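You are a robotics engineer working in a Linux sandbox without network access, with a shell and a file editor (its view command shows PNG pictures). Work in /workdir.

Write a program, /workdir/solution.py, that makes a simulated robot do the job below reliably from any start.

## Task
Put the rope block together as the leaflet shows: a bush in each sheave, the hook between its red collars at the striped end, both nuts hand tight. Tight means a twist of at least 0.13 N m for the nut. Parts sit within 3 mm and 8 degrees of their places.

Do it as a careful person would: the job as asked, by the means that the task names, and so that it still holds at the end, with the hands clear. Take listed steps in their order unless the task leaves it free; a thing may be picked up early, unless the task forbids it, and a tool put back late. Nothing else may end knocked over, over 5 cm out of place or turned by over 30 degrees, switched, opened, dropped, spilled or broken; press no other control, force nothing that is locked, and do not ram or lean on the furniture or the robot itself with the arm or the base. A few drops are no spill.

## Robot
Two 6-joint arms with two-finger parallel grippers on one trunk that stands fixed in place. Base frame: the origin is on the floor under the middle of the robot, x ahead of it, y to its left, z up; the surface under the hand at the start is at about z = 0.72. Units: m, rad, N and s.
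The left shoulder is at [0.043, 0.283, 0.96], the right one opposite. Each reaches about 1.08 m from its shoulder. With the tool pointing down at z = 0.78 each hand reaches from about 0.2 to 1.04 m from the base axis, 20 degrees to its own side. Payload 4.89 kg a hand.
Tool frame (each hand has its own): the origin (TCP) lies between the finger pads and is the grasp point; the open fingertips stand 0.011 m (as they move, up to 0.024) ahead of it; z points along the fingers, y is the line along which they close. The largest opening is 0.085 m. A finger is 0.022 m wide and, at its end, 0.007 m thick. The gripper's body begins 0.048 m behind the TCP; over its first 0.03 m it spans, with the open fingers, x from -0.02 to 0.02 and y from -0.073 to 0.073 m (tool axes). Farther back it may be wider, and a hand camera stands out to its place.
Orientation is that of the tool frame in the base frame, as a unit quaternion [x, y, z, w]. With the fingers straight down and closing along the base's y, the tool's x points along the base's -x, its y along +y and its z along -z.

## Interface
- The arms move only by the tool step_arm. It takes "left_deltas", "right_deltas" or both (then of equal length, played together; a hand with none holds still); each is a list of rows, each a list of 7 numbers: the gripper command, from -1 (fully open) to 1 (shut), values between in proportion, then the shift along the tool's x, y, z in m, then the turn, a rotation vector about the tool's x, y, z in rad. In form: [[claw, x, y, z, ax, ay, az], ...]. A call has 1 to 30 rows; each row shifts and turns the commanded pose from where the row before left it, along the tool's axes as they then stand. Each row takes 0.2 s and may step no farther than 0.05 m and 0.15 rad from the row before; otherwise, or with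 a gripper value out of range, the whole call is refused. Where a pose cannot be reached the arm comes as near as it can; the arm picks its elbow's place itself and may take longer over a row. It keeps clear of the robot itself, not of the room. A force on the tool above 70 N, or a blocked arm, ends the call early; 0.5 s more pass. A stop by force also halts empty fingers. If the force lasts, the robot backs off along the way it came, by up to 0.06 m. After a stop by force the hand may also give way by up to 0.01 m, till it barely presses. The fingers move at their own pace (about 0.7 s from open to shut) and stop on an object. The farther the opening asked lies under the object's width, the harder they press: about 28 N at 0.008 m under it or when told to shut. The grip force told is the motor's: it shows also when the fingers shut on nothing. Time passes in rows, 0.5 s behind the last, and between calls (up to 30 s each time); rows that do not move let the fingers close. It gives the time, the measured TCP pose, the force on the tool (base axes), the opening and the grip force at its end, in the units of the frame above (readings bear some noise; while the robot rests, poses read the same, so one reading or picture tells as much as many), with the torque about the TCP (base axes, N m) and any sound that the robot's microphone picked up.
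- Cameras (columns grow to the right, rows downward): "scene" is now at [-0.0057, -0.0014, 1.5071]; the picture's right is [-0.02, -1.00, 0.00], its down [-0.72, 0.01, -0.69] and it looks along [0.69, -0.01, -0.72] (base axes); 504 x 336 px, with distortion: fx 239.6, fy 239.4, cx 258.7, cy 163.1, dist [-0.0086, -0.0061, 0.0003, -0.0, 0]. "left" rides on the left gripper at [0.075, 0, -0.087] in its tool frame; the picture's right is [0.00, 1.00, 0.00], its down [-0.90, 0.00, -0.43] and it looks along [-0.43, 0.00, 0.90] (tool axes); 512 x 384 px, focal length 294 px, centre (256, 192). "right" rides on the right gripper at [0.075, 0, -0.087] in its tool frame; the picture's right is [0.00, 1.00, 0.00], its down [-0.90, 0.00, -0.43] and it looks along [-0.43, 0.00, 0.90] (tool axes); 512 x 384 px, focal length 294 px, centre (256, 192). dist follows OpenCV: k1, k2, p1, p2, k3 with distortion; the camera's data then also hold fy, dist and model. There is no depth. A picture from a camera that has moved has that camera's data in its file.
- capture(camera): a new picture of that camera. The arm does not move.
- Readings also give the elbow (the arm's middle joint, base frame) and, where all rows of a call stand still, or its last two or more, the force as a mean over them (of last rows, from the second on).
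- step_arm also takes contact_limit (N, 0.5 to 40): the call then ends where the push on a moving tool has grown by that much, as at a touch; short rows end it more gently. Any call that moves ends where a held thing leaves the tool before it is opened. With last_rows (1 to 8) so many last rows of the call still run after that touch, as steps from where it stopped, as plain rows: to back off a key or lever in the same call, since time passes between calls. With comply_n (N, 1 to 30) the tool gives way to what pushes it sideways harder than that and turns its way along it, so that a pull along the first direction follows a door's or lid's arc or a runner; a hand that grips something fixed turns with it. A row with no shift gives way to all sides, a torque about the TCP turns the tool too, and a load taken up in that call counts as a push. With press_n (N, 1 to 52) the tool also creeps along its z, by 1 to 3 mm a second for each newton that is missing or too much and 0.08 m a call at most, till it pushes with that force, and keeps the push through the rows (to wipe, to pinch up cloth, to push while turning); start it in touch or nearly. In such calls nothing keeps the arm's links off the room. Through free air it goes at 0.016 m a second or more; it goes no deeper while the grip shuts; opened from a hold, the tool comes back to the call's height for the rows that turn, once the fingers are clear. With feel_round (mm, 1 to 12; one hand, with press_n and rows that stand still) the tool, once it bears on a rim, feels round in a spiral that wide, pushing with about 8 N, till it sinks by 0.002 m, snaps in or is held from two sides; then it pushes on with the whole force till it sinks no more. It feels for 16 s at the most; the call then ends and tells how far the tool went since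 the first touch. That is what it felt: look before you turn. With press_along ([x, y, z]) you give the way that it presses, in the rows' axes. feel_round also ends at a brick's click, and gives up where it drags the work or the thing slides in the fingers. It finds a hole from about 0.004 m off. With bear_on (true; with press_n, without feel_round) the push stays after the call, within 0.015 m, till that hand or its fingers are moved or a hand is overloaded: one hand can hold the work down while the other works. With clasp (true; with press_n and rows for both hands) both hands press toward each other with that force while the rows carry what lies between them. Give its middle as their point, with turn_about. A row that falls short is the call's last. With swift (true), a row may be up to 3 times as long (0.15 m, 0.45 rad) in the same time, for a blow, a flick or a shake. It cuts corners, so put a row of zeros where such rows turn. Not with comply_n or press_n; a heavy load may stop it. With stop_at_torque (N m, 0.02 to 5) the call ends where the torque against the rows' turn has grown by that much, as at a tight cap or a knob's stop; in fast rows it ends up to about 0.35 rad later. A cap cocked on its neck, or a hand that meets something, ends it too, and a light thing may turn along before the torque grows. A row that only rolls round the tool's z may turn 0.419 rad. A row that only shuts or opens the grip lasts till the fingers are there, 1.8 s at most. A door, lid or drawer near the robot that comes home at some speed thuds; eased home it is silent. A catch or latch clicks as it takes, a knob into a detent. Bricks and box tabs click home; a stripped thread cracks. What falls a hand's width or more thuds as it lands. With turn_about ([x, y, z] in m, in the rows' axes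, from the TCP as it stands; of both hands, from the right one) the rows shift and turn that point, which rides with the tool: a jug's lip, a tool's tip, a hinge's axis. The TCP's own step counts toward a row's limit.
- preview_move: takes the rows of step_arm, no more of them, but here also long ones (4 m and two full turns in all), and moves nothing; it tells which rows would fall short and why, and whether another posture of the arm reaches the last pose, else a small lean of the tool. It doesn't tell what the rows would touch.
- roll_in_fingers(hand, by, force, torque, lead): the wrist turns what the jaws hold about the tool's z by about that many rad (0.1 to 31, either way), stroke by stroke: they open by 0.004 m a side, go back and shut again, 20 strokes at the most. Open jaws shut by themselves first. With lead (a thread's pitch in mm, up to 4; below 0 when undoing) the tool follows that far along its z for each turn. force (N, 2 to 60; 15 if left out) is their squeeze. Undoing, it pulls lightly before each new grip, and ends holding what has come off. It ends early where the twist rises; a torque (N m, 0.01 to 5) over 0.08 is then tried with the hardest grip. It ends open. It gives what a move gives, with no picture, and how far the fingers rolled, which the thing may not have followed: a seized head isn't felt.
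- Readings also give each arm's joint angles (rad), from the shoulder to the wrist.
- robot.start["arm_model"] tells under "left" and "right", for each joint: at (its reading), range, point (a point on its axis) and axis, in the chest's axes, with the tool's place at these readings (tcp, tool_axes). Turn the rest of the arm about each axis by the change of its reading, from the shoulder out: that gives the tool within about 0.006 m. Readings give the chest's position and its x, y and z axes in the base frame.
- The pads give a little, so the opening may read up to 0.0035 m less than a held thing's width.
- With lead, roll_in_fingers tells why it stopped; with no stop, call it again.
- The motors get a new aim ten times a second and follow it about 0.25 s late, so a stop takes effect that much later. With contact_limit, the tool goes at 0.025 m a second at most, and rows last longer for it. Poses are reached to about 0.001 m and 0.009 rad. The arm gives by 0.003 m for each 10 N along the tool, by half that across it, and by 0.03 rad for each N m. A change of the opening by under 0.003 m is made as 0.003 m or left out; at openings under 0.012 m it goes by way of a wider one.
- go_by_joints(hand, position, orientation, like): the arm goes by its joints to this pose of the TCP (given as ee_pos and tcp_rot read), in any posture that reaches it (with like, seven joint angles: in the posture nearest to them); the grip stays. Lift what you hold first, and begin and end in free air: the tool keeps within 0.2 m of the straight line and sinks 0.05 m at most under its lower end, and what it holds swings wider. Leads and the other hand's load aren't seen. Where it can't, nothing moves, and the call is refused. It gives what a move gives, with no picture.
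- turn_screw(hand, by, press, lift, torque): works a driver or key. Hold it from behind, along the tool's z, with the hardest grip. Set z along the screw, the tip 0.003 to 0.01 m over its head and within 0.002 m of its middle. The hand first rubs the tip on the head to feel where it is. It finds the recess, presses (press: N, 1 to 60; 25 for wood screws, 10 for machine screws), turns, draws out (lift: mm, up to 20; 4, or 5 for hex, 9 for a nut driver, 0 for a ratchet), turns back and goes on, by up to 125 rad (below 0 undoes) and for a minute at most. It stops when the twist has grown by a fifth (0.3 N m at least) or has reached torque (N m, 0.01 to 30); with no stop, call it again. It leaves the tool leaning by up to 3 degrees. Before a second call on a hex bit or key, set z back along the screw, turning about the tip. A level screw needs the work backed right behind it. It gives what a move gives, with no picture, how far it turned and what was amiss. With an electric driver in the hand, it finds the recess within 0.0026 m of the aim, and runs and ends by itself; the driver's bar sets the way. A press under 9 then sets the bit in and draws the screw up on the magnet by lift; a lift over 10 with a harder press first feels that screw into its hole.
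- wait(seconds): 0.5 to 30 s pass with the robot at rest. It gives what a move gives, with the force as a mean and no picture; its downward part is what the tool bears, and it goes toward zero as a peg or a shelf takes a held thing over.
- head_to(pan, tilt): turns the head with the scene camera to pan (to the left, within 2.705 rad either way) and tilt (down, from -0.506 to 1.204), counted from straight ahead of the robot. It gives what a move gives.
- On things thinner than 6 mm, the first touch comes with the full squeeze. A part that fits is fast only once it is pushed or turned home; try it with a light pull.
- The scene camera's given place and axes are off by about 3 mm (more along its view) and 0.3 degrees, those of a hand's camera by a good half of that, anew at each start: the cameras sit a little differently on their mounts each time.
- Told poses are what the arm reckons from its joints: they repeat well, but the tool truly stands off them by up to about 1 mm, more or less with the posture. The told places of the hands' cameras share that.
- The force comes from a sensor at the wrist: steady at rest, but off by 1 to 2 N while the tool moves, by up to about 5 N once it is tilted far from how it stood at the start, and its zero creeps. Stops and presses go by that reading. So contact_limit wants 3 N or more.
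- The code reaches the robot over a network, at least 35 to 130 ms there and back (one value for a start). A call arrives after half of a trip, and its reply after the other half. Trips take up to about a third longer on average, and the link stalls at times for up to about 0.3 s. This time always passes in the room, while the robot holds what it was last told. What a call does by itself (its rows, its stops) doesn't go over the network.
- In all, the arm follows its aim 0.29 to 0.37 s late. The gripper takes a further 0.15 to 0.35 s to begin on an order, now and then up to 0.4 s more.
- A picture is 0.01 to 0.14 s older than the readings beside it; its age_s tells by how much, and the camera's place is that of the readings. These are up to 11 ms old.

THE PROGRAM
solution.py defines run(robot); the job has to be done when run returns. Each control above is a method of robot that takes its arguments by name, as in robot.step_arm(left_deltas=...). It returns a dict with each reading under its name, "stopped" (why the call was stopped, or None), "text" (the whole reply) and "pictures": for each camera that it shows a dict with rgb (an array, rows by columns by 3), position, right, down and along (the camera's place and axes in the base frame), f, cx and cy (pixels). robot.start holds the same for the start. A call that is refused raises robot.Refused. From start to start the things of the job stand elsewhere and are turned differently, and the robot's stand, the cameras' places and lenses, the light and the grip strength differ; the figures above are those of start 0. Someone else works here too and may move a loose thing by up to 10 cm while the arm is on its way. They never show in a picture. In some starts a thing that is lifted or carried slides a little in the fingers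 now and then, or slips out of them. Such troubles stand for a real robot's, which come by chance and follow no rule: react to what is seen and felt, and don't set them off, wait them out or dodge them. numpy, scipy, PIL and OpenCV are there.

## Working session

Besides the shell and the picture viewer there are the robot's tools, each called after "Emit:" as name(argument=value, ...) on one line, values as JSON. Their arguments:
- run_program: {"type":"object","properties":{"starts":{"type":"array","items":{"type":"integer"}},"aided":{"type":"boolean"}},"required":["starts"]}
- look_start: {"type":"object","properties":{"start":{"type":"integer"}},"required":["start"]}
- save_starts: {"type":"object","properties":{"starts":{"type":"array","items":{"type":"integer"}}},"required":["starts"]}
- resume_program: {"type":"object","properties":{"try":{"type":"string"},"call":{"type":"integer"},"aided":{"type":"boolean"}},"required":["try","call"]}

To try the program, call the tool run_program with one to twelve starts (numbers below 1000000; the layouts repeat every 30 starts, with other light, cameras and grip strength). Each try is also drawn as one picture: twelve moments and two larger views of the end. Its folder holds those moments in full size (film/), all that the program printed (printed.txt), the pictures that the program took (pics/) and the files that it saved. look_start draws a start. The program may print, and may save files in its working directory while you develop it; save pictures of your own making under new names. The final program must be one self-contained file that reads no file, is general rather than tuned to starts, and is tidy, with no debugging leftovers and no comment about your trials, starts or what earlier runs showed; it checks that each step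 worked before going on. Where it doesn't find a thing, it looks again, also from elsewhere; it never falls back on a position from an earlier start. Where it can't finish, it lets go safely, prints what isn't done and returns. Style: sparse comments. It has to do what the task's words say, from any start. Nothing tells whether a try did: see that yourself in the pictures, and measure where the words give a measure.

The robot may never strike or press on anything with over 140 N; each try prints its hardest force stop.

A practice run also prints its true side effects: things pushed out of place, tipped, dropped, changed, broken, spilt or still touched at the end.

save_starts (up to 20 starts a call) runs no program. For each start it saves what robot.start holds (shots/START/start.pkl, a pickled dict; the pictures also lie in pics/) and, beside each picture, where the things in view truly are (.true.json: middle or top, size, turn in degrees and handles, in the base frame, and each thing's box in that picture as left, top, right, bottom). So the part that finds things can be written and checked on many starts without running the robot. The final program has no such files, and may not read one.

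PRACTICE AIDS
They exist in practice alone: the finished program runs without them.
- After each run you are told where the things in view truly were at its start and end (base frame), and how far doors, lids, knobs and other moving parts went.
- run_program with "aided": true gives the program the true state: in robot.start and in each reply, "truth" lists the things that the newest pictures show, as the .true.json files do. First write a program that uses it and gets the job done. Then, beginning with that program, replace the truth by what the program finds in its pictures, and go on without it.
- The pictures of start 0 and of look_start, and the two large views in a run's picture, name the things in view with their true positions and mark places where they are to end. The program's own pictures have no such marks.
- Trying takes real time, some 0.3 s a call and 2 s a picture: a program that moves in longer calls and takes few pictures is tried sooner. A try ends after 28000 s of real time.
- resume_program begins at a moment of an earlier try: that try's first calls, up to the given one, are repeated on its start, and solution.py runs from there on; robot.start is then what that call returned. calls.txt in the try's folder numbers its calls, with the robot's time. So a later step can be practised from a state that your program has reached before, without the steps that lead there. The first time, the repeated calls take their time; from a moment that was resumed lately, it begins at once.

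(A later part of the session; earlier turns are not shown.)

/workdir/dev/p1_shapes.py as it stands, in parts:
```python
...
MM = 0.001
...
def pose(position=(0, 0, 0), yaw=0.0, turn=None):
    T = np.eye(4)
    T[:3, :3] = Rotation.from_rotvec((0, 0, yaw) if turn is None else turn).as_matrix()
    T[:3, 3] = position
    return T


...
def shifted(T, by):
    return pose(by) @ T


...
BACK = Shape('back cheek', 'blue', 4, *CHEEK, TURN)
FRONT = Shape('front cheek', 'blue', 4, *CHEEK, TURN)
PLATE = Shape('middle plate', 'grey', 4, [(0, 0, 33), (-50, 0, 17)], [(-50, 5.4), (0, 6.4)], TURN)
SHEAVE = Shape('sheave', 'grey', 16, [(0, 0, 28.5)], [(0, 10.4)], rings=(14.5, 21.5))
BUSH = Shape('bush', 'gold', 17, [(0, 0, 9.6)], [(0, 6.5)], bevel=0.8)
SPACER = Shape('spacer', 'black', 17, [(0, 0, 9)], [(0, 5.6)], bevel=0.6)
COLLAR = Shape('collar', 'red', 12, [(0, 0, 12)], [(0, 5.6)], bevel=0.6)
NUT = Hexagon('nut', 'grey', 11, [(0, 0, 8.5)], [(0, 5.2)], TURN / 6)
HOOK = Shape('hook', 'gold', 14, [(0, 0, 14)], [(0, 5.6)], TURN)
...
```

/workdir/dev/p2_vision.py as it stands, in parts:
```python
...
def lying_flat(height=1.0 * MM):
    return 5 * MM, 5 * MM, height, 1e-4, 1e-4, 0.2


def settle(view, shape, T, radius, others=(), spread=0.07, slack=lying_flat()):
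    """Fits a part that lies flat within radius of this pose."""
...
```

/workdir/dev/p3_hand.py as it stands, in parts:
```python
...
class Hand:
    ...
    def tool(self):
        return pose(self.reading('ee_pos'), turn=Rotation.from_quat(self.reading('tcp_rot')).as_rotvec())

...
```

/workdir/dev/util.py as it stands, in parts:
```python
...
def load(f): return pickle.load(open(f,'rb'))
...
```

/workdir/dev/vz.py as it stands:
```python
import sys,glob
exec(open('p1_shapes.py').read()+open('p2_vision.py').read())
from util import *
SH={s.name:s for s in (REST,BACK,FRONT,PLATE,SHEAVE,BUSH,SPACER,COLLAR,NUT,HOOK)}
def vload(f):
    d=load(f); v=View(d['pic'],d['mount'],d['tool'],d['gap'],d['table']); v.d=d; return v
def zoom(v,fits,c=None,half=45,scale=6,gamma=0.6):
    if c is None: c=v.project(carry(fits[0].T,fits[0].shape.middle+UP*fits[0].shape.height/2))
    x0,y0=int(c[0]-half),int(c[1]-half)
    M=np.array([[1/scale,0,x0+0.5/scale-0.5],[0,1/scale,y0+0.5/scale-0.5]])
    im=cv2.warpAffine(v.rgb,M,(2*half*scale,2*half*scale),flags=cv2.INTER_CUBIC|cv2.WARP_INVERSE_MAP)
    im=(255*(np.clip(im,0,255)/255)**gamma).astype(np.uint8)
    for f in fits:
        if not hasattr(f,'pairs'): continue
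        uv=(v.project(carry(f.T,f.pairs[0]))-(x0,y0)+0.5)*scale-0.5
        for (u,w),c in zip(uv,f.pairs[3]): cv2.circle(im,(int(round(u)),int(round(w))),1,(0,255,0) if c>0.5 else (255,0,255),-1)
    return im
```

```bash
cd /workdir; ls runs | tail -20; d=$(ls -d runs/013_start22*); ls $d | head -80; cut -c1-220 $d/log.txt | head -230
```

```text
002_start1
004_start0
005_start0
006_start0
007_start0
008_start0
009_start0
010_start0
011_start0
012_start0
013_start0
013_start11
013_start17
013_start22
calls.txt
film
film.png
log.txt
pics
printed.txt
s0056.pkl
s0077.pkl
s0097.pkl
s0117.pkl
s0137.pkl
s0158.pkl
s0168.pkl
s0179.pkl
s0183.pkl
s0203.pkl
s0230.pkl
s0251.pkl
s0267.pkl
s0289.pkl
s0302.pkl
s0314.pkl
s0334.pkl
s0355.pkl
s0427.pkl
solution.py
v0003.pkl
v0005.pkl
v0007.pkl
v0009.pkl
v0012.pkl
v0014.pkl
v0016.pkl
v0018.pkl
v0021.pkl
v0023.pkl
v0025.pkl
v0027.pkl
v0030.pkl
v0032.pkl
v0034.pkl
v0036.pkl
v0039.pkl
v0041.pkl
v0043.pkl
v0045.pkl
v0048.pkl
v0050.pkl
v0052.pkl
v0054.pkl
v0056.pkl
v0058.pkl
v0061.pkl
v0063.pkl
v0067.pkl
v0077.pkl
v0079.pkl
v0082.pkl
v0084.pkl
v0088.pkl
v0097.pkl
v0099.pkl
v0102.pkl
v0104.pkl
v0108.pkl
v0117.pkl
v0119.pkl
v0122.pkl
v0124.pkl
v0128.pkl
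v0137.pkl
v0140.pkl
v0143.pkl
v0145.pkl
v0149.pkl
v0158.pkl
v0161.pkl
v0164.pkl
v0168.pkl
v0170.pkl
[18 25s] survey (0.28, 0.0) missing ['spacer'] [('bush', np.float64(0.5), [724.0, 245.0])]
[36 51s] survey (0.22, 0.08) missing [] [('spacer', np.float64(0.43), [893.0, -256.0])]
[39 58s]   block OK back cheek m0.94 s1.00 c0.93 at [ 760.9 -110.   720.9] 12.3 err [-2.3  0.7  0.9] tilt 0 dyaw 0.3
[41 62s]   block OK back cheek m0.93 s1.00 c0.94 at [ 763.3 -106.8  720.9] 12.3 err [0.2 3.9 0.9] tilt 0 dyaw 0.3
[43 67s]   block OK back cheek m0.91 s1.00 c0.92 at [ 763.4 -112.4  720.9] 12.4 err [ 0.2 -1.7  0.9] tilt 0 dyaw 0.4
[45 70s]   block OK back cheek m0.89 s1.00 c0.94 at [ 760.6 -109.8  720.4] 12.4 err [-2.6  0.9  0.4] tilt 0 dyaw 0.4
[45 70s] calibrated left True table 720.1 [1.08 2.05 2.13]
[48 78s]   block OK back cheek m0.79 s1.00 c0.93 at [ 761.6 -110.6  721.1] 12.2 err [-1.6  0.1  1.1] tilt 0 dyaw 0.2
[50 81s]   block OK back cheek m0.83 s1.00 c0.89 at [ 762.9 -109.6  723.2] 12.2 err [-0.3  1.1  3.2] tilt 0 dyaw 0.2
[52 84s]   block OK back cheek m0.77 s1.00 c0.96 at [ 761.9 -110.2  721.4] 12.2 err [-1.3  0.4  1.4] tilt 0 dyaw 0.2
[54 87s]   block OK back cheek m0.80 s1.00 c0.92 at [ 761.7 -113.2  722.9] 12.3 err [-1.5 -2.4  2.9] tilt 0 dyaw 0.3
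[56 91s]   block OK back cheek m0.80 s1.00 c0.90 at [ 760.2 -111.   721.7] 12.2 err [-2.9 -0.3  1.7] tilt 0 dyaw 0.2
[56 91s] calibrated right True table 720.0 [-0.98  0.2   3.53]
[56 91s] === step 0 collar
[56 91s] take collar right [ 727. -254.  719.] twist -3 spare 0.226
[58 92s]   refit collar m0.84 s1.00 c1.00 at [ 729.8 -251.2  718.1] 0.0 err [ 1.8 -0.2 -1.9] tilt 0
[61 96s]   refit collar m0.75 s1.00 c1.00 at [ 730.4 -251.3  718.1] 0.0 err [ 2.4 -0.3 -1.9] tilt 0
[63 98s]   refit collar m0.70 s1.00 c1.00 at [ 730.  -251.3  719.6] -0.0 err [ 2.  -0.3 -0.4] tilt 0
[64 100s]   gap 0.024
[67 104s]   held collar m0.88 s0.60 c0.99 at [791.7 -53.4 804.8] 12.4 err [ 0.6  0.6 -0.2] tilt 0 moved [0.67 0.29 0.  ] tilt 0.2 gap 0.024
[67 104s]   block OK back cheek m0.80 s0.85 c0.92 at [ 762.  -111.3  721. ] 12.1 err [-1.1 -0.7  1. ] tilt 0 dyaw 0.1
[70 108s]   lower False left 0.8 xy [0.43 0.07] [1.0, 0.9, 1.5]
[71 109s]   lower True left 54.1 xy [ 0.53 -0.13] [0.4, -0.3, -1.2]
[72 131s]   felt collar [ -0.8   1.7 -53.7] 
[77 138s]   block OK back cheek m0.80 s0.95 c0.91 at [ 760.8 -111.   720.4] 12.2 err [-0.4 -0.3  0.4] tilt 0 dyaw 0.2
[77 138s]   seated True collar m0.85 s0.79 c1.00 at [826.2 -96.4 724.7] 12.2 err [ 0.1 -0.4  0.7] tilt 0 off [0.96 0.45 0.33]
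[77 138s] === step 1 spacer
[77 138s] take spacer right [ 634. -134.  720.] twist 1 spare 0.272
[79 140s]   refit spacer m0.94 s1.00 c0.99 at [ 634.4 -131.4  717.4] -0.0 err [ 2.4  0.6 -2.1] tilt 0
[82 143s]   refit spacer m0.95 s1.00 c1.00 at [ 634.7 -131.5  717. ] -0.0 err [ 2.7  0.5 -2.5] tilt 0
[84 145s]   refit spacer m0.88 s1.00 c0.99 at [ 634.6 -131.4  718.4] -0.0 err [ 2.6  0.6 -1.1] tilt 0
[85 147s]   gap 0.0173
[88 150s]   held spacer m0.70 s0.47 c0.97 at [ 802.2 -183.9  805.5] -2.6 err [ 2.2  0.1 -1. ] tilt 0 moved [0.57 0.47 0.03] tilt 0.2 gap 0.0173
[88 150s]   block OK back cheek m0.78 s0.96 c0.95 at [ 760.8 -111.2  721.6] 12.3 err [-0.4 -0.5  1.6] tilt 0 dyaw 0.3
[91 155s]   lower False left -0.2 xy [0.38 0.25] [0.9, -0.5, 0.9]
[92 158s]   lower False left -1.1 xy [0.14 0.01] [0.6, -0.3, -0.4]
[97 164s]   block OK back cheek m0.78 s0.93 c0.88 at [ 760.3 -111.5  720.3] 12.3 err [0.1 0.2 0.3] tilt 0 dyaw -0.7
[97 164s]   seated True spacer m0.82 s0.62 c0.79 at [ 712.2 -122.2  722.3] 12.3 err [ 1.2 -0.2 -1.2] tilt 0 off [ 0.74 -0.17 -2.  ]
[97 164s] === step 2 bush
[97 164s] take bush right [ 574. -130.  721.] twist -1 spare 0.325
[99 166s]   refit bush m0.88 s1.00 c1.00 at [ 574.5 -130.7  720.7] -0.0 err [0.5 0.3 1.2] tilt 0
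[102 169s]   refit bush m0.75 s1.00 c1.00 at [ 574.5 -130.5  720.6] -0.0 err [0.5 0.5 1.1] tilt 0
[104 172s]   refit bush m0.67 s1.00 c1.00 at [ 574.4 -130.2  720.3] -0.0 err [0.4 0.8 0.8] tilt 0
[105 173s]   gap 0.0192
[108 177s]   held bush m0.76 s0.51 c0.95 at [ 801.9 -184.   804.8] -2.6 err [-0.1 -0.   0.3] tilt 0 moved [0.28 0.19 0.04] tilt 0.2 gap 0.0192
[108 177s]   block OK back cheek m0.78 s0.94 c0.94 at [ 759.7 -111.3  721.5] 12.5 err [-0.5  0.5  1.5] tilt 0 dyaw -0.5
[111 182s]   lower False left -0.5 xy [ 0.17 -0.06] [0.5, 0.3, -0.5]
[112 185s]   lower False left 0.8 xy [ 0.37 -0.06] [-0.3, -0.6, 1.7]
[117 190s]   block OK back cheek m0.78 s0.91 c0.95 at [ 759.7 -111.5  720.4] 12.4 err [0.5 0.2 0.4] tilt 0 dyaw -0.6
[117 190s]   seated True bush m0.80 s0.78 c1.00 at [ 759.7 -111.7  725.6] 12.4 err [-0.5 -0.6  2.1] tilt 0 off [-0.01 -0.13  1.28]
[117 190s] === step 3 sheave
[117 190s] take sheave right [652. 109. 721.] twist -2 spare 0.117
[119 193s]   refit sheave m0.87 s1.00 c1.00 at [651.2 105.1 723.7] -0.0 err [-0.8 -0.9  3.7] tilt 0
[122 196s]   refit sheave m0.82 s1.00 c0.99 at [651.2 104.8 723.1] -0.0 err [-0.8 -1.2  3.1] tilt 0
[124 199s]   refit sheave m0.70 s1.00 c0.99 at [651.3 105.2 722.4] -0.0 err [-0.7 -0.8  2.4] tilt 0
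[125 200s]   gap 0.0573
[128 203s]   held sheave m0.69 s0.90 c0.67 at [767.5 -28.2 807.3] -17.6 err [-0.5 -0.2  2.3] tilt 0 moved [0.06 0.22 0.21] tilt 0.1 gap 0.0573
[128 203s]   block OK back cheek m0.80 s0.82 c0.99 at [ 758.9 -111.6  721.2] 12.5 err [-0.3  0.1  1.2] tilt 0 dyaw -0.5
[131 209s]   lower False left 0.3 xy [-0.37 -0.01] [0.7, 0.7, -2.1]
[132 212s]   lower True left 3.1 xy [0.23 0.09] [1.0, 0.4, -0.7]
[137 217s]   block OK back cheek m0.76 s0.76 c0.00 at [ 759.8 -111.9  720. ] 12.4 err [ 0.6 -0.2  0. ] tilt 0 dyaw -0.6
[137 217s]   seated True sheave m0.89 s0.92 c0.99 at [ 759.  -112.3  728.4] 12.4 err [-1.2 -1.3  4.4] tilt 0 off [-0.87 -0.26  4.35]
[137 217s] === step 4 middle plate
[137 217s] take middle plate left [749. 213. 737.] twist -87 spare 0.193
[140 224s]   refit middle plate m1.00 s1.00 c1.00 at [750.2 215.8 734.9] -92.6 err [1.  1.8 0.9] tilt 0 dyaw 0.4
[143 228s]   refit middle plate m1.00 s1.00 c1.00 at [750.1 215.7 734.7] -92.7 err [0.9 1.6 0.7] tilt 0 dyaw 0.3
[145 230s]   refit middle plate m1.00 s1.00 c1.00 at [750.1 215.7 734.7] -92.7 err [0.9 1.7 0.7] tilt 0 dyaw 0.3
[146 232s]   gap 0.0659
[149 238s]   held middle plate m0.98 s0.84 c0.98 at [769.2 -26.  815.7] 12.4 err [0.6 1.3 0.8] tilt 1 dyaw 0.4 moved [-1.79  1.47 -0.22] tilt 0.4 gap 0.0659
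[149 238s]   block OK back cheek m0.77 s0.64 c0.91 at [ 760.6 -109.7  720.6] 12.6 err [1.4 2.  0.6] tilt 0 dyaw -0.4
[152 243s]   lower False left 0.2 xy [0.24 0.09] [-1.3, 1.0, -1.4]
[153 246s]   lower False left 2.2 xy [ 0.34 -0.11] [-1.5, 0.8, 2.1]
[158 251s]   block OK back cheek m0.83 s0.47 c0.00 at [ 760.8 -110.   720.1] 12.7 err [0.6 1.8 0.1] tilt 0 dyaw -0.3
[158 251s]   seated True middle plate m0.98 s0.88 c1.00 at [ 761.2 -110.3  741.7] 12.5 err [0.6 1.  0.7] tilt 0 dyaw 0.5 off [ 0.34 -0.44  0.69]
[158 251s] === step 5 hook
[158 251s] take hook right [ 821. -231.  720.] twist -61 spare 0.132
[161 258s]   refit hook m0.48 s1.00 c1.00 at [ 820.9 -228.9  720.9] -97.9 err [0.1 0.3 0.9] tilt 0 dyaw 0.1
[164 262s] TROUBLE the hook is not where it was
[164 262s]   refit hook m0.42 s0.85 c1.00 at [ 821.3 -228.8  720.4] -97.8 err [0.6 0.3 0.4] tilt 0 dyaw 0.2
[164 262s]   gap 0.0288
[168 267s] === step 5 hook
[168 267s] take hook right [ 822. -229.  720.] twist -61 spare 0.131
[170 270s]   refit hook m0.48 s1.00 c1.00 at [ 820.8 -229.1  721.4] -98.3 err [-0.3  0.   1.4] tilt 0 dyaw -0.3
[173 274s]   refit hook m0.46 s0.85 c1.00 at [ 821.8 -229.1  720.2] -97.8 err [ 1.  -0.   0.2] tilt 0 dyaw 0.2
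[175 276s] TROUBLE the hook is not where it was
[175 276s]   refit hook m0.45 s0.81 c0.99 at [ 821.3 -229.   720.6] -97.8 err [0.6 0.1 0.6] tilt 0 dyaw 0.2
[175 276s]   gap 0.0285
[179 282s] === step 5 hook
[179 282s] take hook right [ 822. -229.  720.] twist -61 spare 0.131
[181 285s] TROUBLE the hook is not where it was
[181 285s]   refit hook m0.44 s1.00 c1.00 at [ 821.3 -229.3  720.5] -98.0 err [ 0.4 -0.2  0.5] tilt 0 dyaw -0.0
[181 285s]   gap 0.0851
[183 288s] === step 5 hook
[183 288s] take hook right [ 822. -229.  720.] twist -61 spare 0.131
[185 291s]   refit hook m0.48 s1.00 c1.00 at [ 820.8 -229.   721.3] -98.3 err [-0.2  0.1  1.3] tilt 0 dyaw -0.3
[188 294s]   refit hook m0.46 s0.85 c1.00 at [ 821.6 -228.9  720.5] -97.8 err [0.9 0.2 0.5] tilt 0 dyaw 0.2
[190 296s]   refit hook m0.52 s0.79 c0.99 at [ 821.3 -229.1  720.9] -97.6 err [ 0.8 -0.   0.9] tilt 0 dyaw 0.4
[191 298s]   gap 0.0128
[194 304s]   held hook m0.50 s0.67 c0.94 at [730.5 -83.5 804.7] 13.2 err [-1.   0.   0.7] tilt 0 dyaw 0.2 moved [0.81 0.52 0.09] tilt 0.0 gap 0.0128
[194 304s]   block OK back cheek m0.74 s0.48 c0.00 at [ 759.7 -111.9  720.5] 12.5 err [-0.5 -0.1  0.5] tilt 0 dyaw -0.5
[197 309s]   lower False left 0.1 xy [0.46 0.11] [-0.5, -0.3, -1.2]
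[198 312s]   lower False left 1.6 xy [ 0.36 -0.09] [1.0, 0.5, 1.8]
[203 317s]   block OK back cheek m0.79 s0.60 c0.00 at [ 759.7 -111.8  721.1] 12.7 err [-0.5 -0.1  1.1] tilt 0 dyaw -0.3
[203 317s]   seated True hook m0.53 s0.90 c0.89 at [823.8 -98.1 737.9] 14.1 err [-0.7  1.1  1.7] tilt 5 dyaw 2.1 off [-0.52 -0.61  0.78]
[203 317s] === step 6 collar
[203 317s] take collar right [ 727. -322.  720.] twist 3 spare 0.239
[205 320s]   refit collar m0.89 s1.00 c1.00 at [ 729.5 -320.1  717.8] -0.0 err [ 1.5 -0.1 -2.2] tilt 0
[208 323s]   refit collar m0.79 s1.00 c1.00 at [ 730.4 -320.3  718.3] -0.0 err [ 2.4 -0.3 -1.7] tilt 0
[211 326s]   refit collar m0.68 s1.00 c1.00 at [ 729.3 -320.1  719.8] -0.0 err [ 1.3 -0.1 -0.2] tilt 0
[212 328s]   gap 0.024
[215 332s]   held collar m0.77 s0.60 c0.99 at [789.4 -54.  805.8] 12.5 err [ 0.4 -0.  -0.2] tilt 0 moved [0.58 0.28 0.02] tilt 0.1 gap 0.024
[215 332s]   block OK back cheek m0.79 s0.48 c0.00 at [ 759.6 -111.7  720.7] 12.5 err [-0.6  0.   0.7] tilt 0 dyaw -0.5
[218 337s]   lower False left 1.3 xy [0.33 0.06] [1.2, 1.4, 1.9]
[221 339s]   held collar m0.85 s0.60 c0.99 at [789.4 -54.  805. ] 12.4 err [ 0.3 -0.   0. ] tilt 0 moved [-0.07  0.03  0.03] tilt 0.1 gap 0.024
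[221 339s]   block OK back cheek m0.72 s0.47 c0.00 at [ 759.7 -111.7  720.6] 12.4 err [-0.5  0.   0.6] tilt 0 dyaw -0.6
[224 344s]   lower False left 0.5 xy [-0.03  0.44] [1.5, 0.9, 0.7]
[225 346s]   lower False left 1.2 xy [0.57 0.44] [0.3, -0.3, 2.8]
[230 352s]   block OK back cheek m0.65 s0.39 c0.00 at [ 759.6 -111.6  721.2] 12.6 err [-0.6  0.1  1.2] tilt 0 dyaw -0.4
[230 352s]   seated True collar m0.68 s0.79 c0.99 at [824.9 -97.5 752.3] 12.6 err [ 1.  -0.4  1.3] tilt 5 off [ 0.81 -0.43  1.11]
[230 352s] === step 7 spacer
[230 352s] take spacer right [ 892. -253.  719.] twist -2 spare 0.062
[232 354s]   refit spacer m0.93 s1.00 c1.00 at [ 891.3 -252.4  717.1] -0.0 err [ 1.3 -0.4 -2.4] tilt 0
[235 357s]   refit spacer m0.89 s1.00 c1.00 at [ 892.4 -252.4  716.9] -0.0 err [ 2.4 -0.4 -2.6] tilt 0
[237 360s]   refit spacer m0.86 s1.00 c1.00 at [ 891.8 -252.4  718.7] -0.0 err [ 1.8 -0.4 -0.8] tilt 0
[238 361s]   gap 0.0179
[241 364s]   held spacer m0.73 s0.49 c0.96 at [ 801.2 -183.7  805.3] 12.1 err [ 2.2  0.4 -1.2] tilt 1 moved [0.56 0.46 0.02] tilt 0.2 gap 0.0179
[241 364s]   block OK back cheek m0.72 s0.62 c0.00 at [ 759.8 -111.5  721.4] 12.6 err [-0.4  0.2  1.4] tilt 0 dyaw -0.4
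[244 369s]   lower False left 0.1 xy [0.15 0.26] [0.8, 0.4, 0.4]
[245 370s]   lower True left 32.2 xy [0.85 0.26] [1.1, -0.3, -0.7]
[246 390s]   felt spacer [ -2.1   2.  -33.2] 
[251 396s]   block OK back cheek m0.62 s0.48 c0.00 at [ 757.  -112.   719.8] 10.5 err [-0.1 -0.6 -0.2] tilt 0 dyaw -0.5
[251 396s]   seated True spacer m0.75 s0.77 c1.00 at [ 708.8 -120.7  745.4] 10.5 err [0.9 0.3 0.9] tilt 0 off [0.99 0.24 0.58]
[251 396s] === step 8 bush
[251 396s] take bush right [ 601. -213.  719.] twist 7 spare 0.336
[253 398s]   refit bush m0.90 s1.00 c1.00 at [ 600.  -211.8  721.1] -0.0 err [0.  0.2 1.6] tilt 0
[256 402s]   refit bush m0.77 s1.00 c1.00 at [ 599.7 -211.9  720.8] 0.0 err [-0.3  0.1  1.3] tilt 0
[258 404s]   refit bush m0.69 s1.00 c1.00 at [ 600.  -211.3  720.8] 0.0 err [0.  0.7 1.3] tilt 0
[259 406s]   gap 0.0192
[262 409s] TROUBLE the bush has slid in the fingers
[262 409s]   held bush m0.20 s0.63 c0.16 at [ 799.5 -187.8  804.9] -4.8 err [ 3.4 -2.8 12.4] tilt 0 moved [0. 0. 0.] tilt 0.1 gap 0.0192
[265 414s]   lower True left 14.1 xy [ 0.27 -0.04] [1.1, -0.2, 0.8]
[267 417s] === step 8 bush
[267 417s] take bush right [620.   0. 720.] twist -1 spare 0.212
[270 420s]   refit bush m0.78 s1.00 c1.00 at [620.   -0.  720.2] 10.2 err [ 1.  -0.   0.7] tilt 0
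[273 423s]   refit bush m0.74 s1.00 c1.00 at [619.8   0.1 720.6] 10.2 err [0.8 0.1 1.1] tilt 0
[275 425s]   refit bush m0.71 s1.00 c1.00 at [619.6   0.1 721.2] 10.2 err [0.6 0.1 1.7] tilt 0
[276 427s]   gap 0.0192
[279 430s]   held bush m0.64 s0.50 c0.95 at [ 796.1 -186.   804.8] -4.6 err [ 0.1 -0.   1.3] tilt 0 moved [0.66 0.36 0.03] tilt 0.0 gap 0.0192
[279 430s]   block OK back cheek m0.75 s0.60 c0.00 at [ 756.8 -112.   721.3] 10.5 err [-0.4 -0.6  1.3] tilt 0 dyaw -0.5
[282 436s]   lower True left 3.3 xy [-0.13  0.13] [-0.1, 0.7, 0.4]
[283 455s]   felt bush [ -1.   -2.6 -22.4] 
[284 456s]   lower True left 1.9 xy [0.1 0.2] [3.0, -2.1, 0.4]
[289 462s]   block OK back cheek m0.68 s0.42 c0.00 at [ 755.7 -114.5  721.3] 11.9 err [ 0.5 -0.8  1.3] tilt 0 dyaw -0.1
[289 462s]   seated True bush m0.69 s0.62 c1.00 at [ 756.2 -113.9  744.7] 11.9 err [1.2 0.1 0.2] tilt 0 off [ 0.68  0.42 -1.55]
[289 462s] === step 9 sheave
[289 462s] take sheave right [592. 232. 722.] twist 3 spare 0.069
[291 465s]   refit sheave m0.91 s1.00 c1.00 at [590.8 232.1 723.2] -0.0 err [-1.2 -0.9  3.2] tilt 0
[294 468s]   refit sheave m0.85 s1.00 c1.00 at [590.9 232.1 722.9] -0.0 err [-1.1 -0.9  2.9] tilt 0
[296 470s]   refit sheave m0.71 s1.00 c1.00 at [591.  232.1 722.6] -0.0 err [-1.  -0.9  2.6] tilt 0
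[297 472s]   gap 0.0579
[299 476s]    stopped: stopped in row 6 (right hand): the held thing left the tool; the commanded pose is now the measured one
[299 476s] TROUBLE the sheave slipped out of the fingers
[302 478s] === step 9 sheave
[302 478s] take sheave right [665. 121. 722.] twist -2 spare 0.099
[304 481s]   refit sheave m0.93 s1.00 c1.00 at [664.2 120.8 723.5] -0.0 err [-0.8 -1.2  3.5] tilt 0
[307 485s]   refit sheave m0.81 s1.00 c1.00 at [664.3 120.9 723.1] -0.0 err [-0.7 -1.1  3.1] tilt 0
[309 487s]   refit sheave m0.73 s1.00 c1.00 at [664.4 121.2 722.4] -0.0 err [-0.6 -0.8  2.4] tilt 0
[310 489s]   gap 0.0579
[311 490s]    stopped: stopped in row 4 (right hand): the held thing left the tool; the commanded pose is now the measured one
[311 490s] TROUBLE the sheave slipped out of the fingers
[314 493s] === step 9 sheave
[314 493s] take sheave right [665. 121. 723.] twist -2 spare 0.099
[316 496s]   refit sheave m0.92 s1.00 c1.00 at [664.7 120.6 723.6] -0.0 err [-1.3 -1.4  3.6] tilt 0
[319 500s]   refit sheave m0.79 s1.00 c1.00 at [664.8 120.7 723. ] -0.0 err [-1.2 -1.3  3. ] tilt 0
[321 502s]   refit sheave m0.72 s1.00 c1.00 at [665.1 121.2 722.3] -0.0 err [-0.9 -0.8  2.3] tilt 0
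[322 503s]   gap 0.0579
[325 507s]   held sheave m0.68 s0.90 c0.72 at [764.2 -31.1 806.8] -18.4 err [-0.8  0.   2.8] tilt 0 moved [-0.35  0.24  0.18] tilt 0.2 gap 0.0579
[325 507s]   block OK back cheek m0.75 s0.48 c0.00 at [ 755.1 -114.3  720.9] 11.8 err [-0.  -0.6  0.9] tilt 0 dyaw -0.2
[328 512s]   lower False left 0.3 xy [-0.46  0.25] [0.8, -0.2, -1.3]
[329 514s]   lower True left 3.2 xy [-0.16  0.05] [0.5, -0.2, -2.0]
[334 519s]   block OK back cheek m0.66 s0.30 c0.00 at [ 755.9 -113.6  721. ] 11.5 err [0.8 0.  1. ] tilt 0 dyaw -0.5
[334 519s]   seated True sheave m0.80 s0.97 c0.99 at [ 754.6 -114.3  748.3] 11.5 err [-0.5 -0.3  3.3] tilt 0 off [-1.41 -0.45  2.31]
[334 519s] === step 10 front cheek
[334 519s] take front cheek left [850. 216. 734.] twist -88 spare 0.094
[337 527s]   refit front cheek m1.00 s1.00 c0.99 at [850.5 215.7 734.4] -92.7 err [1.1 1.7 0.4] tilt 0 dyaw 0.3
[340 532s]   refit front cheek m0.97 s1.00 c0.99 at [850.1 215.6 734.3] -92.7 err [0.8 1.6 0.3] tilt 0 dyaw 0.3
[342 534s]   refit front cheek m0.92 s0.93 c0.99 at [850.2 215.9 734.5] -92.7 err [0.8 1.9 0.5] tilt 0 dyaw 0.3
[343 536s]   gap 0.0659
[346 541s]   held front cheek m0.85 s0.82 c1.00 at [766.1 -29.  815.6] 11.5 err [0.9 1.6 0.6] tilt 0 dyaw 0.5 moved [-2.09  1.43 -0.04] tilt 0.2 gap 0.0659
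[346 541s]   block OK back cheek m0.70 s0.46 c0.00 at [ 756.5 -112.2  720.5] 11.7 err [1.3 1.4 0.5] tilt 0 dyaw -0.3
[349 547s]   lower False left -0.2 xy [0.08 0.29] [-0.7, 1.1, -1.0]
[350 549s]   lower True left 2.9 xy [-0.02 -0.01] [-0.8, 1.1, 0.1]
[355 554s]   block OK back cheek m0.83 s0.22 c0.00 at [ 756.3 -112.2  720.4] 11.9 err [1.1 1.4 0.4] tilt 0 dyaw -0.1
[355 554s]   seated True front cheek m0.88 s0.86 c1.00 at [ 756.7 -112.3  763.5] 11.6 err [0.5 1.3 0.6] tilt 1 dyaw -0.4 off [ 0.34 -0.13  1.09]
[355 554s] === step 11 nut
[355 554s] take nut right [ 562. -359.  720.] twist 7 spare 0.411
[358 560s]   refit nut m0.78 s1.00 c1.00 at [ 562.7 -357.8  720.7] -28.2 err [0.7 0.2 1.2] tilt 0 dyaw 0.8
[361 564s]   refit nut m0.86 s1.00 c1.00 at [ 562.2 -357.8  721.2] -27.9 err [0.2 0.2 1.7] tilt 0 dyaw 1.1
[363 566s]   refit nut m0.88 s1.00 c0.40 at [ 562.  -357.6  722. ] -28.0 err [0.  0.4 2.5] tilt 0 dyaw 1.0
[364 568s]   gap 0.0173
[367 573s]   held nut m0.85 s0.72 c0.90 at [ 707.2 -122.9  804.5] 71.0 err [0.1 0.1 2. ] tilt 0 dyaw -2.0 moved [1.03 0.15 0.02] tilt 0.3 gap 0.0173
[367 573s]   block OK back cheek m0.76 s0.48 c0.00 at [ 755.8 -114.3  721.2] 11.9 err [ 0.6 -0.6  1.2] tilt 0 dyaw -0.1
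[370 578s]   lower True left -0.1 xy [-0.3  -0.37] [-0.4, 0.3, -2.2]
[371 595s]   felt nut [ 2.5 -2.6 -0.9] 
[372 596s]   lower True left 9.0 xy [-0.1 -0.1] [0.9, 0.2, -0.1]
[373 602s]   stroke None z 801.4 yaw -75 [1.5, 0.5, -3.3] [-0.05, 0.14, 0.02] 0.0166
[377 616s]   stroke None z 801.6 yaw -76 [-0.6, -1.5, -0.5] [0.01, 0.06, 0.02] 0.0166
[381 630s]   stroke None z 802.0 yaw -76 [-3.3, 2.0, 4.2] [-0.06, 0.08, 0.01] 0.0166
[385 645s]   stroke None z 799.1 yaw -76 [1.0, 0.1, -2.8] [0.01, 0.08, 0.02] 0.0166
[389 660s]   stroke None z 799.2 yaw -76 [-1.7, -1.1, -1.8] [0.09, 0.11, 0.04] 0.0166
[393 675s]   stroke None z 799.3 yaw -76 [0.2, 2.2, 3.3] [-0.01, 0.18, 0.03] 0.0166
[397 690s]   stroke None z 796.8 yaw -76 [1.0, 1.0, -2.8] [-0.11, 0.09, 0.01] 0.0166
[401 705s]   stroke None z 797.1 yaw -76 [0.7, 0.2, -0.7] [-0.04, 0.11, 0.03] 0.0166
[405 720s]   stroke None z 796.7 yaw -76 [0.9, 0.1, -2.6] [-0.01, 0.09, 0.0] 0.0166
[409 735s]   stroke None z 797.1 yaw -77 [0.3, -0.6, 4.7] [0.03, 0.18, 0.03] 0.0166
[413 749s]   stroke None z 794.9 yaw -77 [0.3, -0.3, -0.1] [0.03, 0.03, 0.03] 0.0166
[418 771s]   stroke None z 794.6 yaw -77 [0.3, -0.1, -3.8] [0.06, 0.08, 0.11] 0.0166
[422 783s]    stopped: stopped in row 6 (right hand): the torque grew by the amount asked; the commanded pose is now the measured one
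[422 783s]   stroke stopped in row 6 (right hand): the torqu z 795.2 yaw 87 [0.6, 0.1, -0.8] [-0.02, 0.09, -0.18] 0.0166
[427 788s]   block OK back cheek m0.68 s0.50 c0.00 at [ 758.2 -117.1  721.1] 12.5 err [ 0.  -0.3  1.1] tilt 0 dyaw 0.5
[427 788s]   seated True nut m0.87 s0.85 c1.00 at [ 709.1 -128.5  769.9] 2.6 err [ 0.1 -1.6  4.4] tilt 0 dyaw 4.6 off [-0.35 -0.5   2.78]
[427 788s] === step 12 nut
[427 788s] take nut right [ 625. -384.  720.] twist 19 spare 0.349
[429 792s]   refit nut m0.79 s1.00 c1.00 at [ 624.  -383.8  720.8] -20.8 err [ 0.  -0.8  1.3] tilt 0 dyaw 0.2
[432 795s]   refit nut m0.94 s1.00 c1.00 at [ 623.5 -383.3  721.4] -20.6 err [-0.5 -0.3  1.9] tilt 0 dyaw 0.4
[435 798s]   refit nut m0.87 s1.00 c1.00 at [ 623.1 -383.4  722.2] -20.7 err [-0.9 -0.4  2.7] tilt 0 dyaw 0.3
[436 800s]   gap 0.0173
[439 804s]   held nut m0.89 s0.72 c0.95 at [ 821.5 -101.9  806. ] 75.2 err [ 0.4 -0.9  2.5] tilt 0 dyaw 2.2 moved [0.49 0.22 0.  ] tilt 0.3 gap 0.0173
[439 804s]   block OK back cheek m0.61 s0.43 c0.00 at [ 757.6 -116.8  720.4] 12.1 err [-0.6 -0.1  0.4] tilt 0 dyaw 0.1
[442 809s]   lower True left 1.0 xy [0.48 0.25] [1.0, 0.5, -0.9]
```

```bash
cd /workdir; cat dev/tdet.py; cat dev/mont.py; ls shots/0; cat shots/0/pics/*right.true.json 2>/dev/null | head -60; nproc; free -g
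```

```text
import sys,json,time
exec(open('p1_shapes.py').read()+open('p2_vision.py').read())
from util import load,tile
NAMES={'back cheek':BACK,'front cheek':FRONT,'middle plate':PLATE,'sheave':SHEAVE,'bronze bush':BUSH,'long spacer':SPACER,'hook collar':COLLAR,'nut':NUT,'hook':HOOK}
OFF={BACK:0.008,FRONT:0.008,PLATE:-0.017,HOOK:0.042}
def mkview(pic,p,R,gap):
    T=np.eye(4);T[:3,:3]=R;T[:3,3]=p
    return View(pic,np.eye(4),T,gap,0.72)
def classimg(v):
    cols={'blue':(0,0,255),'grey':(200,200,200),'red':(255,0,0),'gold':(255,200,0),'black':(160,0,160),'table':(0,70,0)}
    im=sum(v.colours[k][...,None]*np.array(c) for k,c in cols.items())
    return np.clip(im,0,255).astype(np.uint8)
def draw(v,fits,scale=1):
    im=cv2.resize(v.rgb.astype(np.uint8),None,fx=scale,fy=scale,interpolation=cv2.INTER_CUBIC)
    for f in fits:
        if not hasattr(f,'pairs'): continue
        uv=(v.project(carry(f.T,f.pairs[0]))+0.5)*scale-0.5
        for (u,w),c in zip(uv,f.pairs[3]): cv2.circle(im,(int(round(u)),int(round(w))),0 if scale<3 else 1,(0,255,0) if c>0.5 else (255,0,255),-1)
    return im
def startview(s,c):
    st=load(f'../shots/{s}/start.pkl')
    return mkview(st['pictures'][c],st[c+'_ee_pos'],np.array(st['arm_model'][c]['tool_axes']),st[c+'_finger_gap'])
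def truthof(s):
    th={}
    for c in ['scene','left','right']:
        for t in json.load(open(f'../shots/{s}/pics/000_{c}.true.json'))['things']: th[(t['name'],tuple(t['centre']))]=t
    return list(th.values())
def tpose(t):
    sh=NAMES[t['name']]
    return pose((*t['centre'][:2],0.734 if sh in(FRONT,PLATE) else 0.72),np.radians(t['yaw']))@pose((-OFF.get(sh,0),0,0))
def alldet(v):
    return detect_all(v,(BACK,FRONT,PLATE,SHEAVE,HOOK,COLLAR,BUSH,SPACER,NUT))
if __name__=='__main__':
  nm=nf=ng=0; E={}
  for s in range(30):
    th=[t for t in truthof(s) if t['name'] in NAMES]
    for c in ['left','right']:
        t0=time.time(); v=startview(s,c); fits=alldet(v); dt=time.time()-t0
        used=set()
        for t in th:
            sh=NAMES[t['name']]; T=tpose(t)
            m=[f for f in fits if f.shape is sh and apart(f.T,T)<0.012]
            seen=v.edges(sh,T)[2]
            if m:
                used.add(id(m[0])); ng+=1; f=m[0]
                E.setdefault(sh.name,[]).append([*(f.T[:3,3]-T[:3,3])*1000,np.degrees(wrap(yaw_of(f.T)-yaw_of(T),sh.period)) if sh.period else 0,f.match,f.colour()])
            elif seen>0.75:
                f=settle(v,sh,T,0.004); nm+=1
                print('MISS',s,c,sh.name,'seen %.2f match %.2f col %.2f'%(seen,f.match,f.colour()),v.project(T[:3,3]).round(),pin_share(v,f.T) if sh in(BACK,FRONT) else '')
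        for f in fits:
            if id(f) not in used: nf+=1; print('FALSE',s,c,f.shape.name,f.T[:3,3].round(3),'seen %.2f match %.2f col %.2f'%(f.seen,f.match,f.colour()),v.project(f.T[:3,3]).round())
  print(ng,nm,nf,dt)
  np.set_printoptions(precision=2,suppress=True,linewidth=170)
  for k,e in E.items(): e=np.array(e); print(k,len(e),e.mean(0),e.std(0),e[:,4:].min(0))
import sys
from PIL import Image, ImageDraw
def mont(files,out,cols=3,scale=1.0,crop=None):
    ims=[]
    for f in files:
        m=Image.open(f).convert('RGB')
        if crop: m=m.crop(crop)
        m=m.resize((int(m.width*scale),int(m.height*scale)),Image.LANCZOS)
        ImageDraw.Draw(m).text((3,3),'/'.join(f.split('/')[-2:]),fill=(255,0,255))
        ims.append(m)
    w,h=ims[0].size
    W=Image.new('RGB',(w*cols,h*((len(ims)+cols-1)//cols)))
    for i,m in enumerate(ims): W.paste(m,(w*(i%cols),h*(i//cols)))
    W.save(out)
if __name__=='__main__':
    import argparse
    a=argparse.ArgumentParser(); a.add_argument('files',nargs='+'); a.add_argument('-o',default='/workdir/dev/m.png'); a.add_argument('-c',type=int,default=3); a.add_argument('-s',type=float,default=1); a.add_argument('--crop',default=None)
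    a=a.parse_args()
    mont(a.files,a.o,a.c,a.s,tuple(map(int,a.crop.split(','))) if a.crop else None)
pics
start.pkl
{"time_s": 0.0, "things": [{"name": "back cheek", "centre": [0.713, -0.013, 0.75], "size": [0.15, 0.066, 0.06], "yaw": 2.0, "tilt": 0, "foot_top_z": [0.72, 0.78], "box": [351, 122, 397, 223]}, {"name": "middle plate", "centre": [0.743, 0.209, 0.736], "size": [0.1, 0.066, 0.004], "yaw": -56.0, "tilt": 0, "foot_top_z": [0.734, 0.738], "box": [480, 177, 512, 215]}, {"name": "front cheek", "centre": [0.837, 0.249, 0.736], "size": [0.15, 0.066, 0.004], "yaw": -56.0, "tilt": 0, "foot_top_z": [0.734, 0.738], "box": [471, 227, 512, 265]}, {"name": "sheave", "centre": [0.628, 0.212, 0.728], "size": [0.057, 0.057, 0.016], "yaw": 75.0, "tilt": 0, "foot_top_z": [0.72, 0.736]}, {"name": "bronze bush", "centre": [0.606, -0.024, 0.728], "size": [0.019, 0.019, 0.017], "yaw": -109.0, "tilt": 0, "foot_top_z": [0.72, 0.737], "box": [370, 92, 389, 109]}, {"name": "long spacer", "centre": [0.741, 0.083, 0.728], "size": [0.017, 0.018, 0.017], "yaw": -61.0, "tilt": 0, "foot_top_z": [0.72, 0.737], "box": [423, 181, 440, 196]}, {"name": "hook collar", "centre": [0.619, -0.082, 0.726], "size": [0.023, 0.024, 0.012], "yaw": -101.0, "tilt": 0, "foot_top_z": [0.72, 0.732], "box": [326, 101, 345, 119]}, {"name": "sheave", "centre": [0.617, 0.351, 0.728], "size": [0.057, 0.057, 0.016], "yaw": 4.0, "tilt": 0, "foot_top_z": [0.72, 0.736]}, {"name": "bronze bush", "centre": [0.691, -0.096, 0.728], "size": [0.019, 0.019, 0.017], "yaw": -66.0, "tilt": 0, "foot_top_z": [0.72, 0.737], "box": [315, 151, 330, 166]}, {"name": "long spacer", "centre": [0.617, 0.11, 0.728], "size": [0.017, 0.018, 0.017], "yaw": 164.0, "tilt": 0, "foot_top_z": [0.72, 0.737], "box": [463, 101, 484, 116]}, {"name":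 "hook collar", "centre": [0.763, -0.096, 0.726], "size": [0.023, 0.024, 0.012], "yaw": -94.0, "tilt": 0, "foot_top_z": [0.72, 0.732], "box": [310, 192, 326, 208]}, {"name": "hook", "centre": [0.86, -0.085, 0.727], "size": [0.112, 0.061, 0.019], "yaw": -114.0, "tilt": 0, "foot_top_z": [0.718, 0.736], "box": [292, 231, 349, 265]}, {"name": "nut", "centre": [0.581, -0.167, 0.725], "size": [0.017, 0.02, 0.011], "yaw": 71.0, "tilt": 0, "foot_top_z": [0.72, 0.731], "box": [270, 74, 284, 89]}, {"name": "nut", "centre": [0.591, -0.262, 0.725], "size": [0.017, 0.02, 0.011], "yaw": -70.0, "tilt": 0, "foot_top_z": [0.72, 0.731], "box": [200, 82, 216, 96]}, {"name": "plate rest", "centre": [0.79, 0.228, 0.727], "size": [0.054, 0.17, 0.014], "yaw": -56.0, "tilt": 0, "foot_top_z": [0.72, 0.734], "box": [476, 165, 512, 258]}]}2
               total        used        free      shared  buff/cache   available
Mem:               3           0           3           0           0           3
Swap:              0           0           0
```

```bash
cd /workdir/dev; cat > tbias.py <<'E'
import sys,glob,pickle
exec(open('vz.py').read())
np.set_printoptions(precision=2,suppress=True,linewidth=200)
NAMES={'back cheek':BACK,'front cheek':FRONT,'middle plate':PLATE,'sheave':SHEAVE,'bronze bush':BUSH,'long spacer':SPACER,'hook collar':COLLAR,'nut':NUT,'hook':HOOK}
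OFF={BACK:(8,0),FRONT:(8,0),PLATE:(-17,0),HOOK:(42,2)}
def tpose(t,z=None):
    sh=NAMES[t['name']]
    if z is None: z=0.72 if sh is HOOK else t['foot_top_z'][0]
    return pose((*t['centre'][:2],z),np.radians(t['yaw']))@pose((*(-np.array(OFF.get(sh,(0,0)))*MM),0))
def samples(pattern,far=0.17):
    for f in sorted(glob.glob(pattern)):
        d=load(f)
        if not d.get('calibrated') or not d['truth'] or d['load']: continue
        v=None
        for t in d['truth']:
            if t['name'] not in NAMES or t['tilt']>0: continue
            sh=NAMES[t['name']]
            if abs(t['foot_top_z'][0]-(0.734 if sh in (FRONT,PLATE) else 0.72))>0.0025 or sh is BACK: continue
            T=tpose(t,0.734 if sh in (FRONT,PLATE) else 0.72)
            if np.linalg.norm(T[:2,3]-d['tool'][:2,3])>0.05+(sh is HOOK)*0.02: continue
            if v is None: v=vload(f)
            yield f,v,sh,T
if __name__=='__main__':
    R={}
    for f,v,sh,T in samples(sys.argv[1]):
        T=shifted(T,(0,0,v.table-0.72))
        a=settle(v,sh,T,3*MM,slack=lying_flat(3*MM)); b=settle(v,sh,T,3*MM,slack=lying_flat(0.05*MM))
        if b.seen<0.7: continue
        fw=-v.tool[:3,0]; sd=v.tool[:3,1]
        h=v.tool[2,3]-T[2,3]
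        lev=0 if h<0.035 else 1 if h<0.07 else 2
        e=(b.T-T)[:3,3]*1000
        R.setdefault((sh.name,f.split('/')[-2][4:]),[]).append((lev,(a.T-T)[2,3]*1000,e@fw,e@sd,b.match))
    for k in sorted(R):
        e=np.array(R[k]); print('%-13s %-8s'%k,' | '.join('%d dz %5.1f fw %5.1f sd %5.1f m %.2f'%((e[:,0]==l).sum(),*e[e[:,0]==l,1:].mean(0)) if (e[:,0]==l).any() else ' '*35 for l in range(3)))
E
time python3 tbias.py '../runs/013*/v*.pkl'
```

```text
bush          start0   2 dz   0.4 fw   1.0 sd   0.6 m 0.89 | 2 dz   1.5 fw   1.1 sd   0.7 m 0.93 | 3 dz   4.1 fw   0.9 sd   0.8 m 0.91
bush          start11  2 dz   1.1 fw  -1.3 sd  -1.5 m 0.85 | 2 dz   1.0 fw  -1.5 sd  -1.5 m 0.94 | 2 dz   2.2 fw  -1.5 sd  -1.8 m 0.96
bush          start17  2 dz   0.9 fw  -0.0 sd  -0.3 m 0.82 | 2 dz   1.5 fw  -0.0 sd  -0.3 m 0.92 | 2 dz   3.4 fw  -0.0 sd  -0.4 m 0.97
bush          start22  3 dz   0.9 fw   1.1 sd   0.4 m 0.68 | 3 dz   0.6 fw   0.8 sd   0.1 m 0.77 | 3 dz   1.4 fw   0.8 sd  -0.0 m 0.85
collar        start0   2 dz   0.0 fw   0.9 sd  -0.4 m 0.94 | 2 dz  -0.6 fw   1.0 sd  -0.5 m 0.94 | 2 dz  -0.9 fw   0.7 sd  -0.4 m 0.96
collar        start11  2 dz  -0.1 fw  -0.9 sd  -1.2 m 0.95 | 2 dz  -0.9 fw  -1.1 sd  -1.2 m 0.92 | 2 dz  -1.5 fw  -1.2 sd  -1.5 m 0.96
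collar        start17  2 dz  -0.1 fw   0.8 sd  -0.3 m 0.91 | 2 dz  -0.8 fw   0.8 sd  -0.3 m 0.93 | 3 dz  -1.1 fw   0.1 sd  -0.2 m 0.96
collar        start22  2 dz   0.7 fw   1.5 sd  -0.2 m 0.71 | 2 dz  -1.5 fw   1.3 sd  -0.3 m 0.80 | 2 dz  -3.2 fw   0.6 sd  -0.2 m 0.82
front cheek   start0   1 dz   0.3 fw   0.4 sd  -1.6 m 0.90 | 1 dz   0.4 fw   0.3 sd  -1.5 m 0.91 | 1 dz   0.3 fw   0.4 sd  -1.8 m 0.97
front cheek   start11  1 dz   0.2 fw   2.0 sd  -1.9 m 0.95 | 1 dz   0.3 fw   2.3 sd  -2.1 m 0.99 | 1 dz   0.0 fw   1.6 sd  -2.3 m 1.00
front cheek   start17  1 dz   0.3 fw  -0.1 sd  -1.1 m 0.87 | 1 dz  -0.0 fw  -0.2 sd  -1.2 m 0.95 | 1 dz  -0.0 fw  -0.9 sd  -0.8 m 0.99
front cheek   start22  1 dz   0.4 fw  -1.8 sd   0.7 m 0.86 | 1 dz   0.2 fw  -1.6 sd   0.6 m 0.97 | 1 dz   0.3 fw  -1.6 sd   1.0 m 0.99
hook          start0   1 dz  -0.7 fw  -0.6 sd   1.5 m 0.63 | 1 dz  -1.4 fw  -0.7 sd   1.3 m 0.61 | 1 dz   1.8 fw  -0.4 sd   1.1 m 0.58
hook          start11  1 dz  -0.8 fw  -1.2 sd  -0.4 m 0.57 | 1 dz  -1.0 fw  -1.3 sd  -0.5 m 0.62 | 1 dz   0.2 fw  -1.1 sd  -0.5 m 0.63
hook          start17  1 dz  -0.8 fw   0.4 sd   1.6 m 0.63 | 1 dz  -1.5 fw   0.2 sd   2.1 m 0.64 | 1 dz   1.1 fw   0.0 sd   1.3 m 0.73
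hook          start22  2 dz   0.8 fw   0.5 sd   0.7 m 0.48 | 3 dz  -1.2 fw   0.3 sd   0.8 m 0.45 | 7 dz   1.2 fw   0.9 sd   0.3 m 0.53
middle plate  start0   1 dz   0.2 fw   0.4 sd  -1.6 m 0.98 | 1 dz   0.5 fw   0.1 sd  -1.4 m 0.99 | 1 dz   0.7 fw   0.4 sd  -1.3 m 0.99
middle plate  start11  1 dz   0.4 fw   1.3 sd  -2.0 m 0.99 | 1 dz   0.6 fw   1.0 sd  -1.9 m 1.00 | 1 dz   0.5 fw   1.0 sd  -1.9 m 1.00
middle plate  start17  1 dz   0.6 fw  -0.8 sd  -0.7 m 0.92 | 1 dz   0.7 fw  -0.9 sd  -0.9 m 0.95 | 1 dz   1.0 fw  -1.2 sd  -0.7 m 0.94
middle plate  start22  1 dz   0.6 fw  -1.6 sd   0.9 m 0.99 | 1 dz   0.6 fw  -1.5 sd   0.9 m 1.00 | 1 dz   0.8 fw  -1.7 sd   1.0 m 1.00
nut           start0   2 dz   0.8 fw   0.0 sd  -1.5 m 0.98 | 2 dz   0.8 fw  -0.0 sd  -1.4 m 0.99 | 2 dz   0.9 fw  -0.1 sd  -1.5 m 1.00
nut           start11  2 dz   0.9 fw  -0.2 sd  -1.4 m 0.98 | 2 dz   0.5 fw  -0.5 sd  -1.7 m 0.99 | 2 dz   1.0 fw  -0.4 sd  -1.6 m 1.00
nut           start17  2 dz   1.2 fw  -0.2 sd  -0.3 m 0.97 | 2 dz   1.2 fw  -0.4 sd  -0.4 m 0.98 | 3 dz   1.0 fw  -0.9 sd  -0.3 m 1.00
nut           start22  2 dz   2.9 fw   0.8 sd   0.1 m 0.62 | 2 dz   2.5 fw   0.4 sd   0.1 m 0.72 | 2 dz   2.3 fw   0.5 sd  -0.3 m 0.82
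sheave        start0   2 dz   0.9 fw  -0.2 sd  -0.3 m 0.73 | 2 dz   1.8 fw  -0.1 sd  -0.3 m 0.77 | 2 dz   1.9 fw  -0.6 sd  -0.4 m 0.89
sheave        start11  2 dz   0.8 fw  -1.8 sd  -0.6 m 0.72 | 2 dz   1.4 fw  -1.9 sd  -0.7 m 0.81 | 2 dz   1.6 fw  -2.1 sd  -0.9 m 0.90
sheave        start17  2 dz   1.6 fw  -1.5 sd   0.1 m 0.55 | 2 dz   1.9 fw  -1.5 sd   0.3 m 0.68 | 2 dz   2.6 fw  -1.4 sd   0.4 m 0.82
sheave        start22  4 dz   2.3 fw   0.5 sd  -0.9 m 0.42 | 4 dz   3.0 fw   0.2 sd  -0.9 m 0.49 | 5 dz   3.8 fw  -0.4 sd  -0.3 m 0.70
spacer        start0   2 dz  -0.4 fw  -0.0 sd  -0.2 m 0.97 | 2 dz  -1.0 fw   0.1 sd  -0.0 m 0.94 | 2 dz  -1.7 fw   0.0 sd  -0.3 m 0.98
spacer        start11  2 dz  -0.5 fw  -1.8 sd  -1.1 m 0.95 | 2 dz  -1.4 fw  -1.9 sd  -1.1 m 0.94 | 2 dz  -1.7 fw  -2.1 sd  -1.2 m 0.98
spacer        start17  2 dz  -0.6 fw  -1.2 sd  -0.3 m 0.95 | 2 dz  -1.6 fw  -0.9 sd  -0.3 m 0.96 | 2 dz  -2.4 fw  -1.1 sd  -0.0 m 0.97
spacer        start22  2 dz  -0.6 fw   1.2 sd  -0.2 m 0.87 | 2 dz  -2.9 fw   0.7 sd  -0.3 m 0.84 | 2 dz  -5.4 fw   0.7 sd  -0.3 m 0.91
real	0m9.642s
user	0m8.808s
sys	0m0.600s
```

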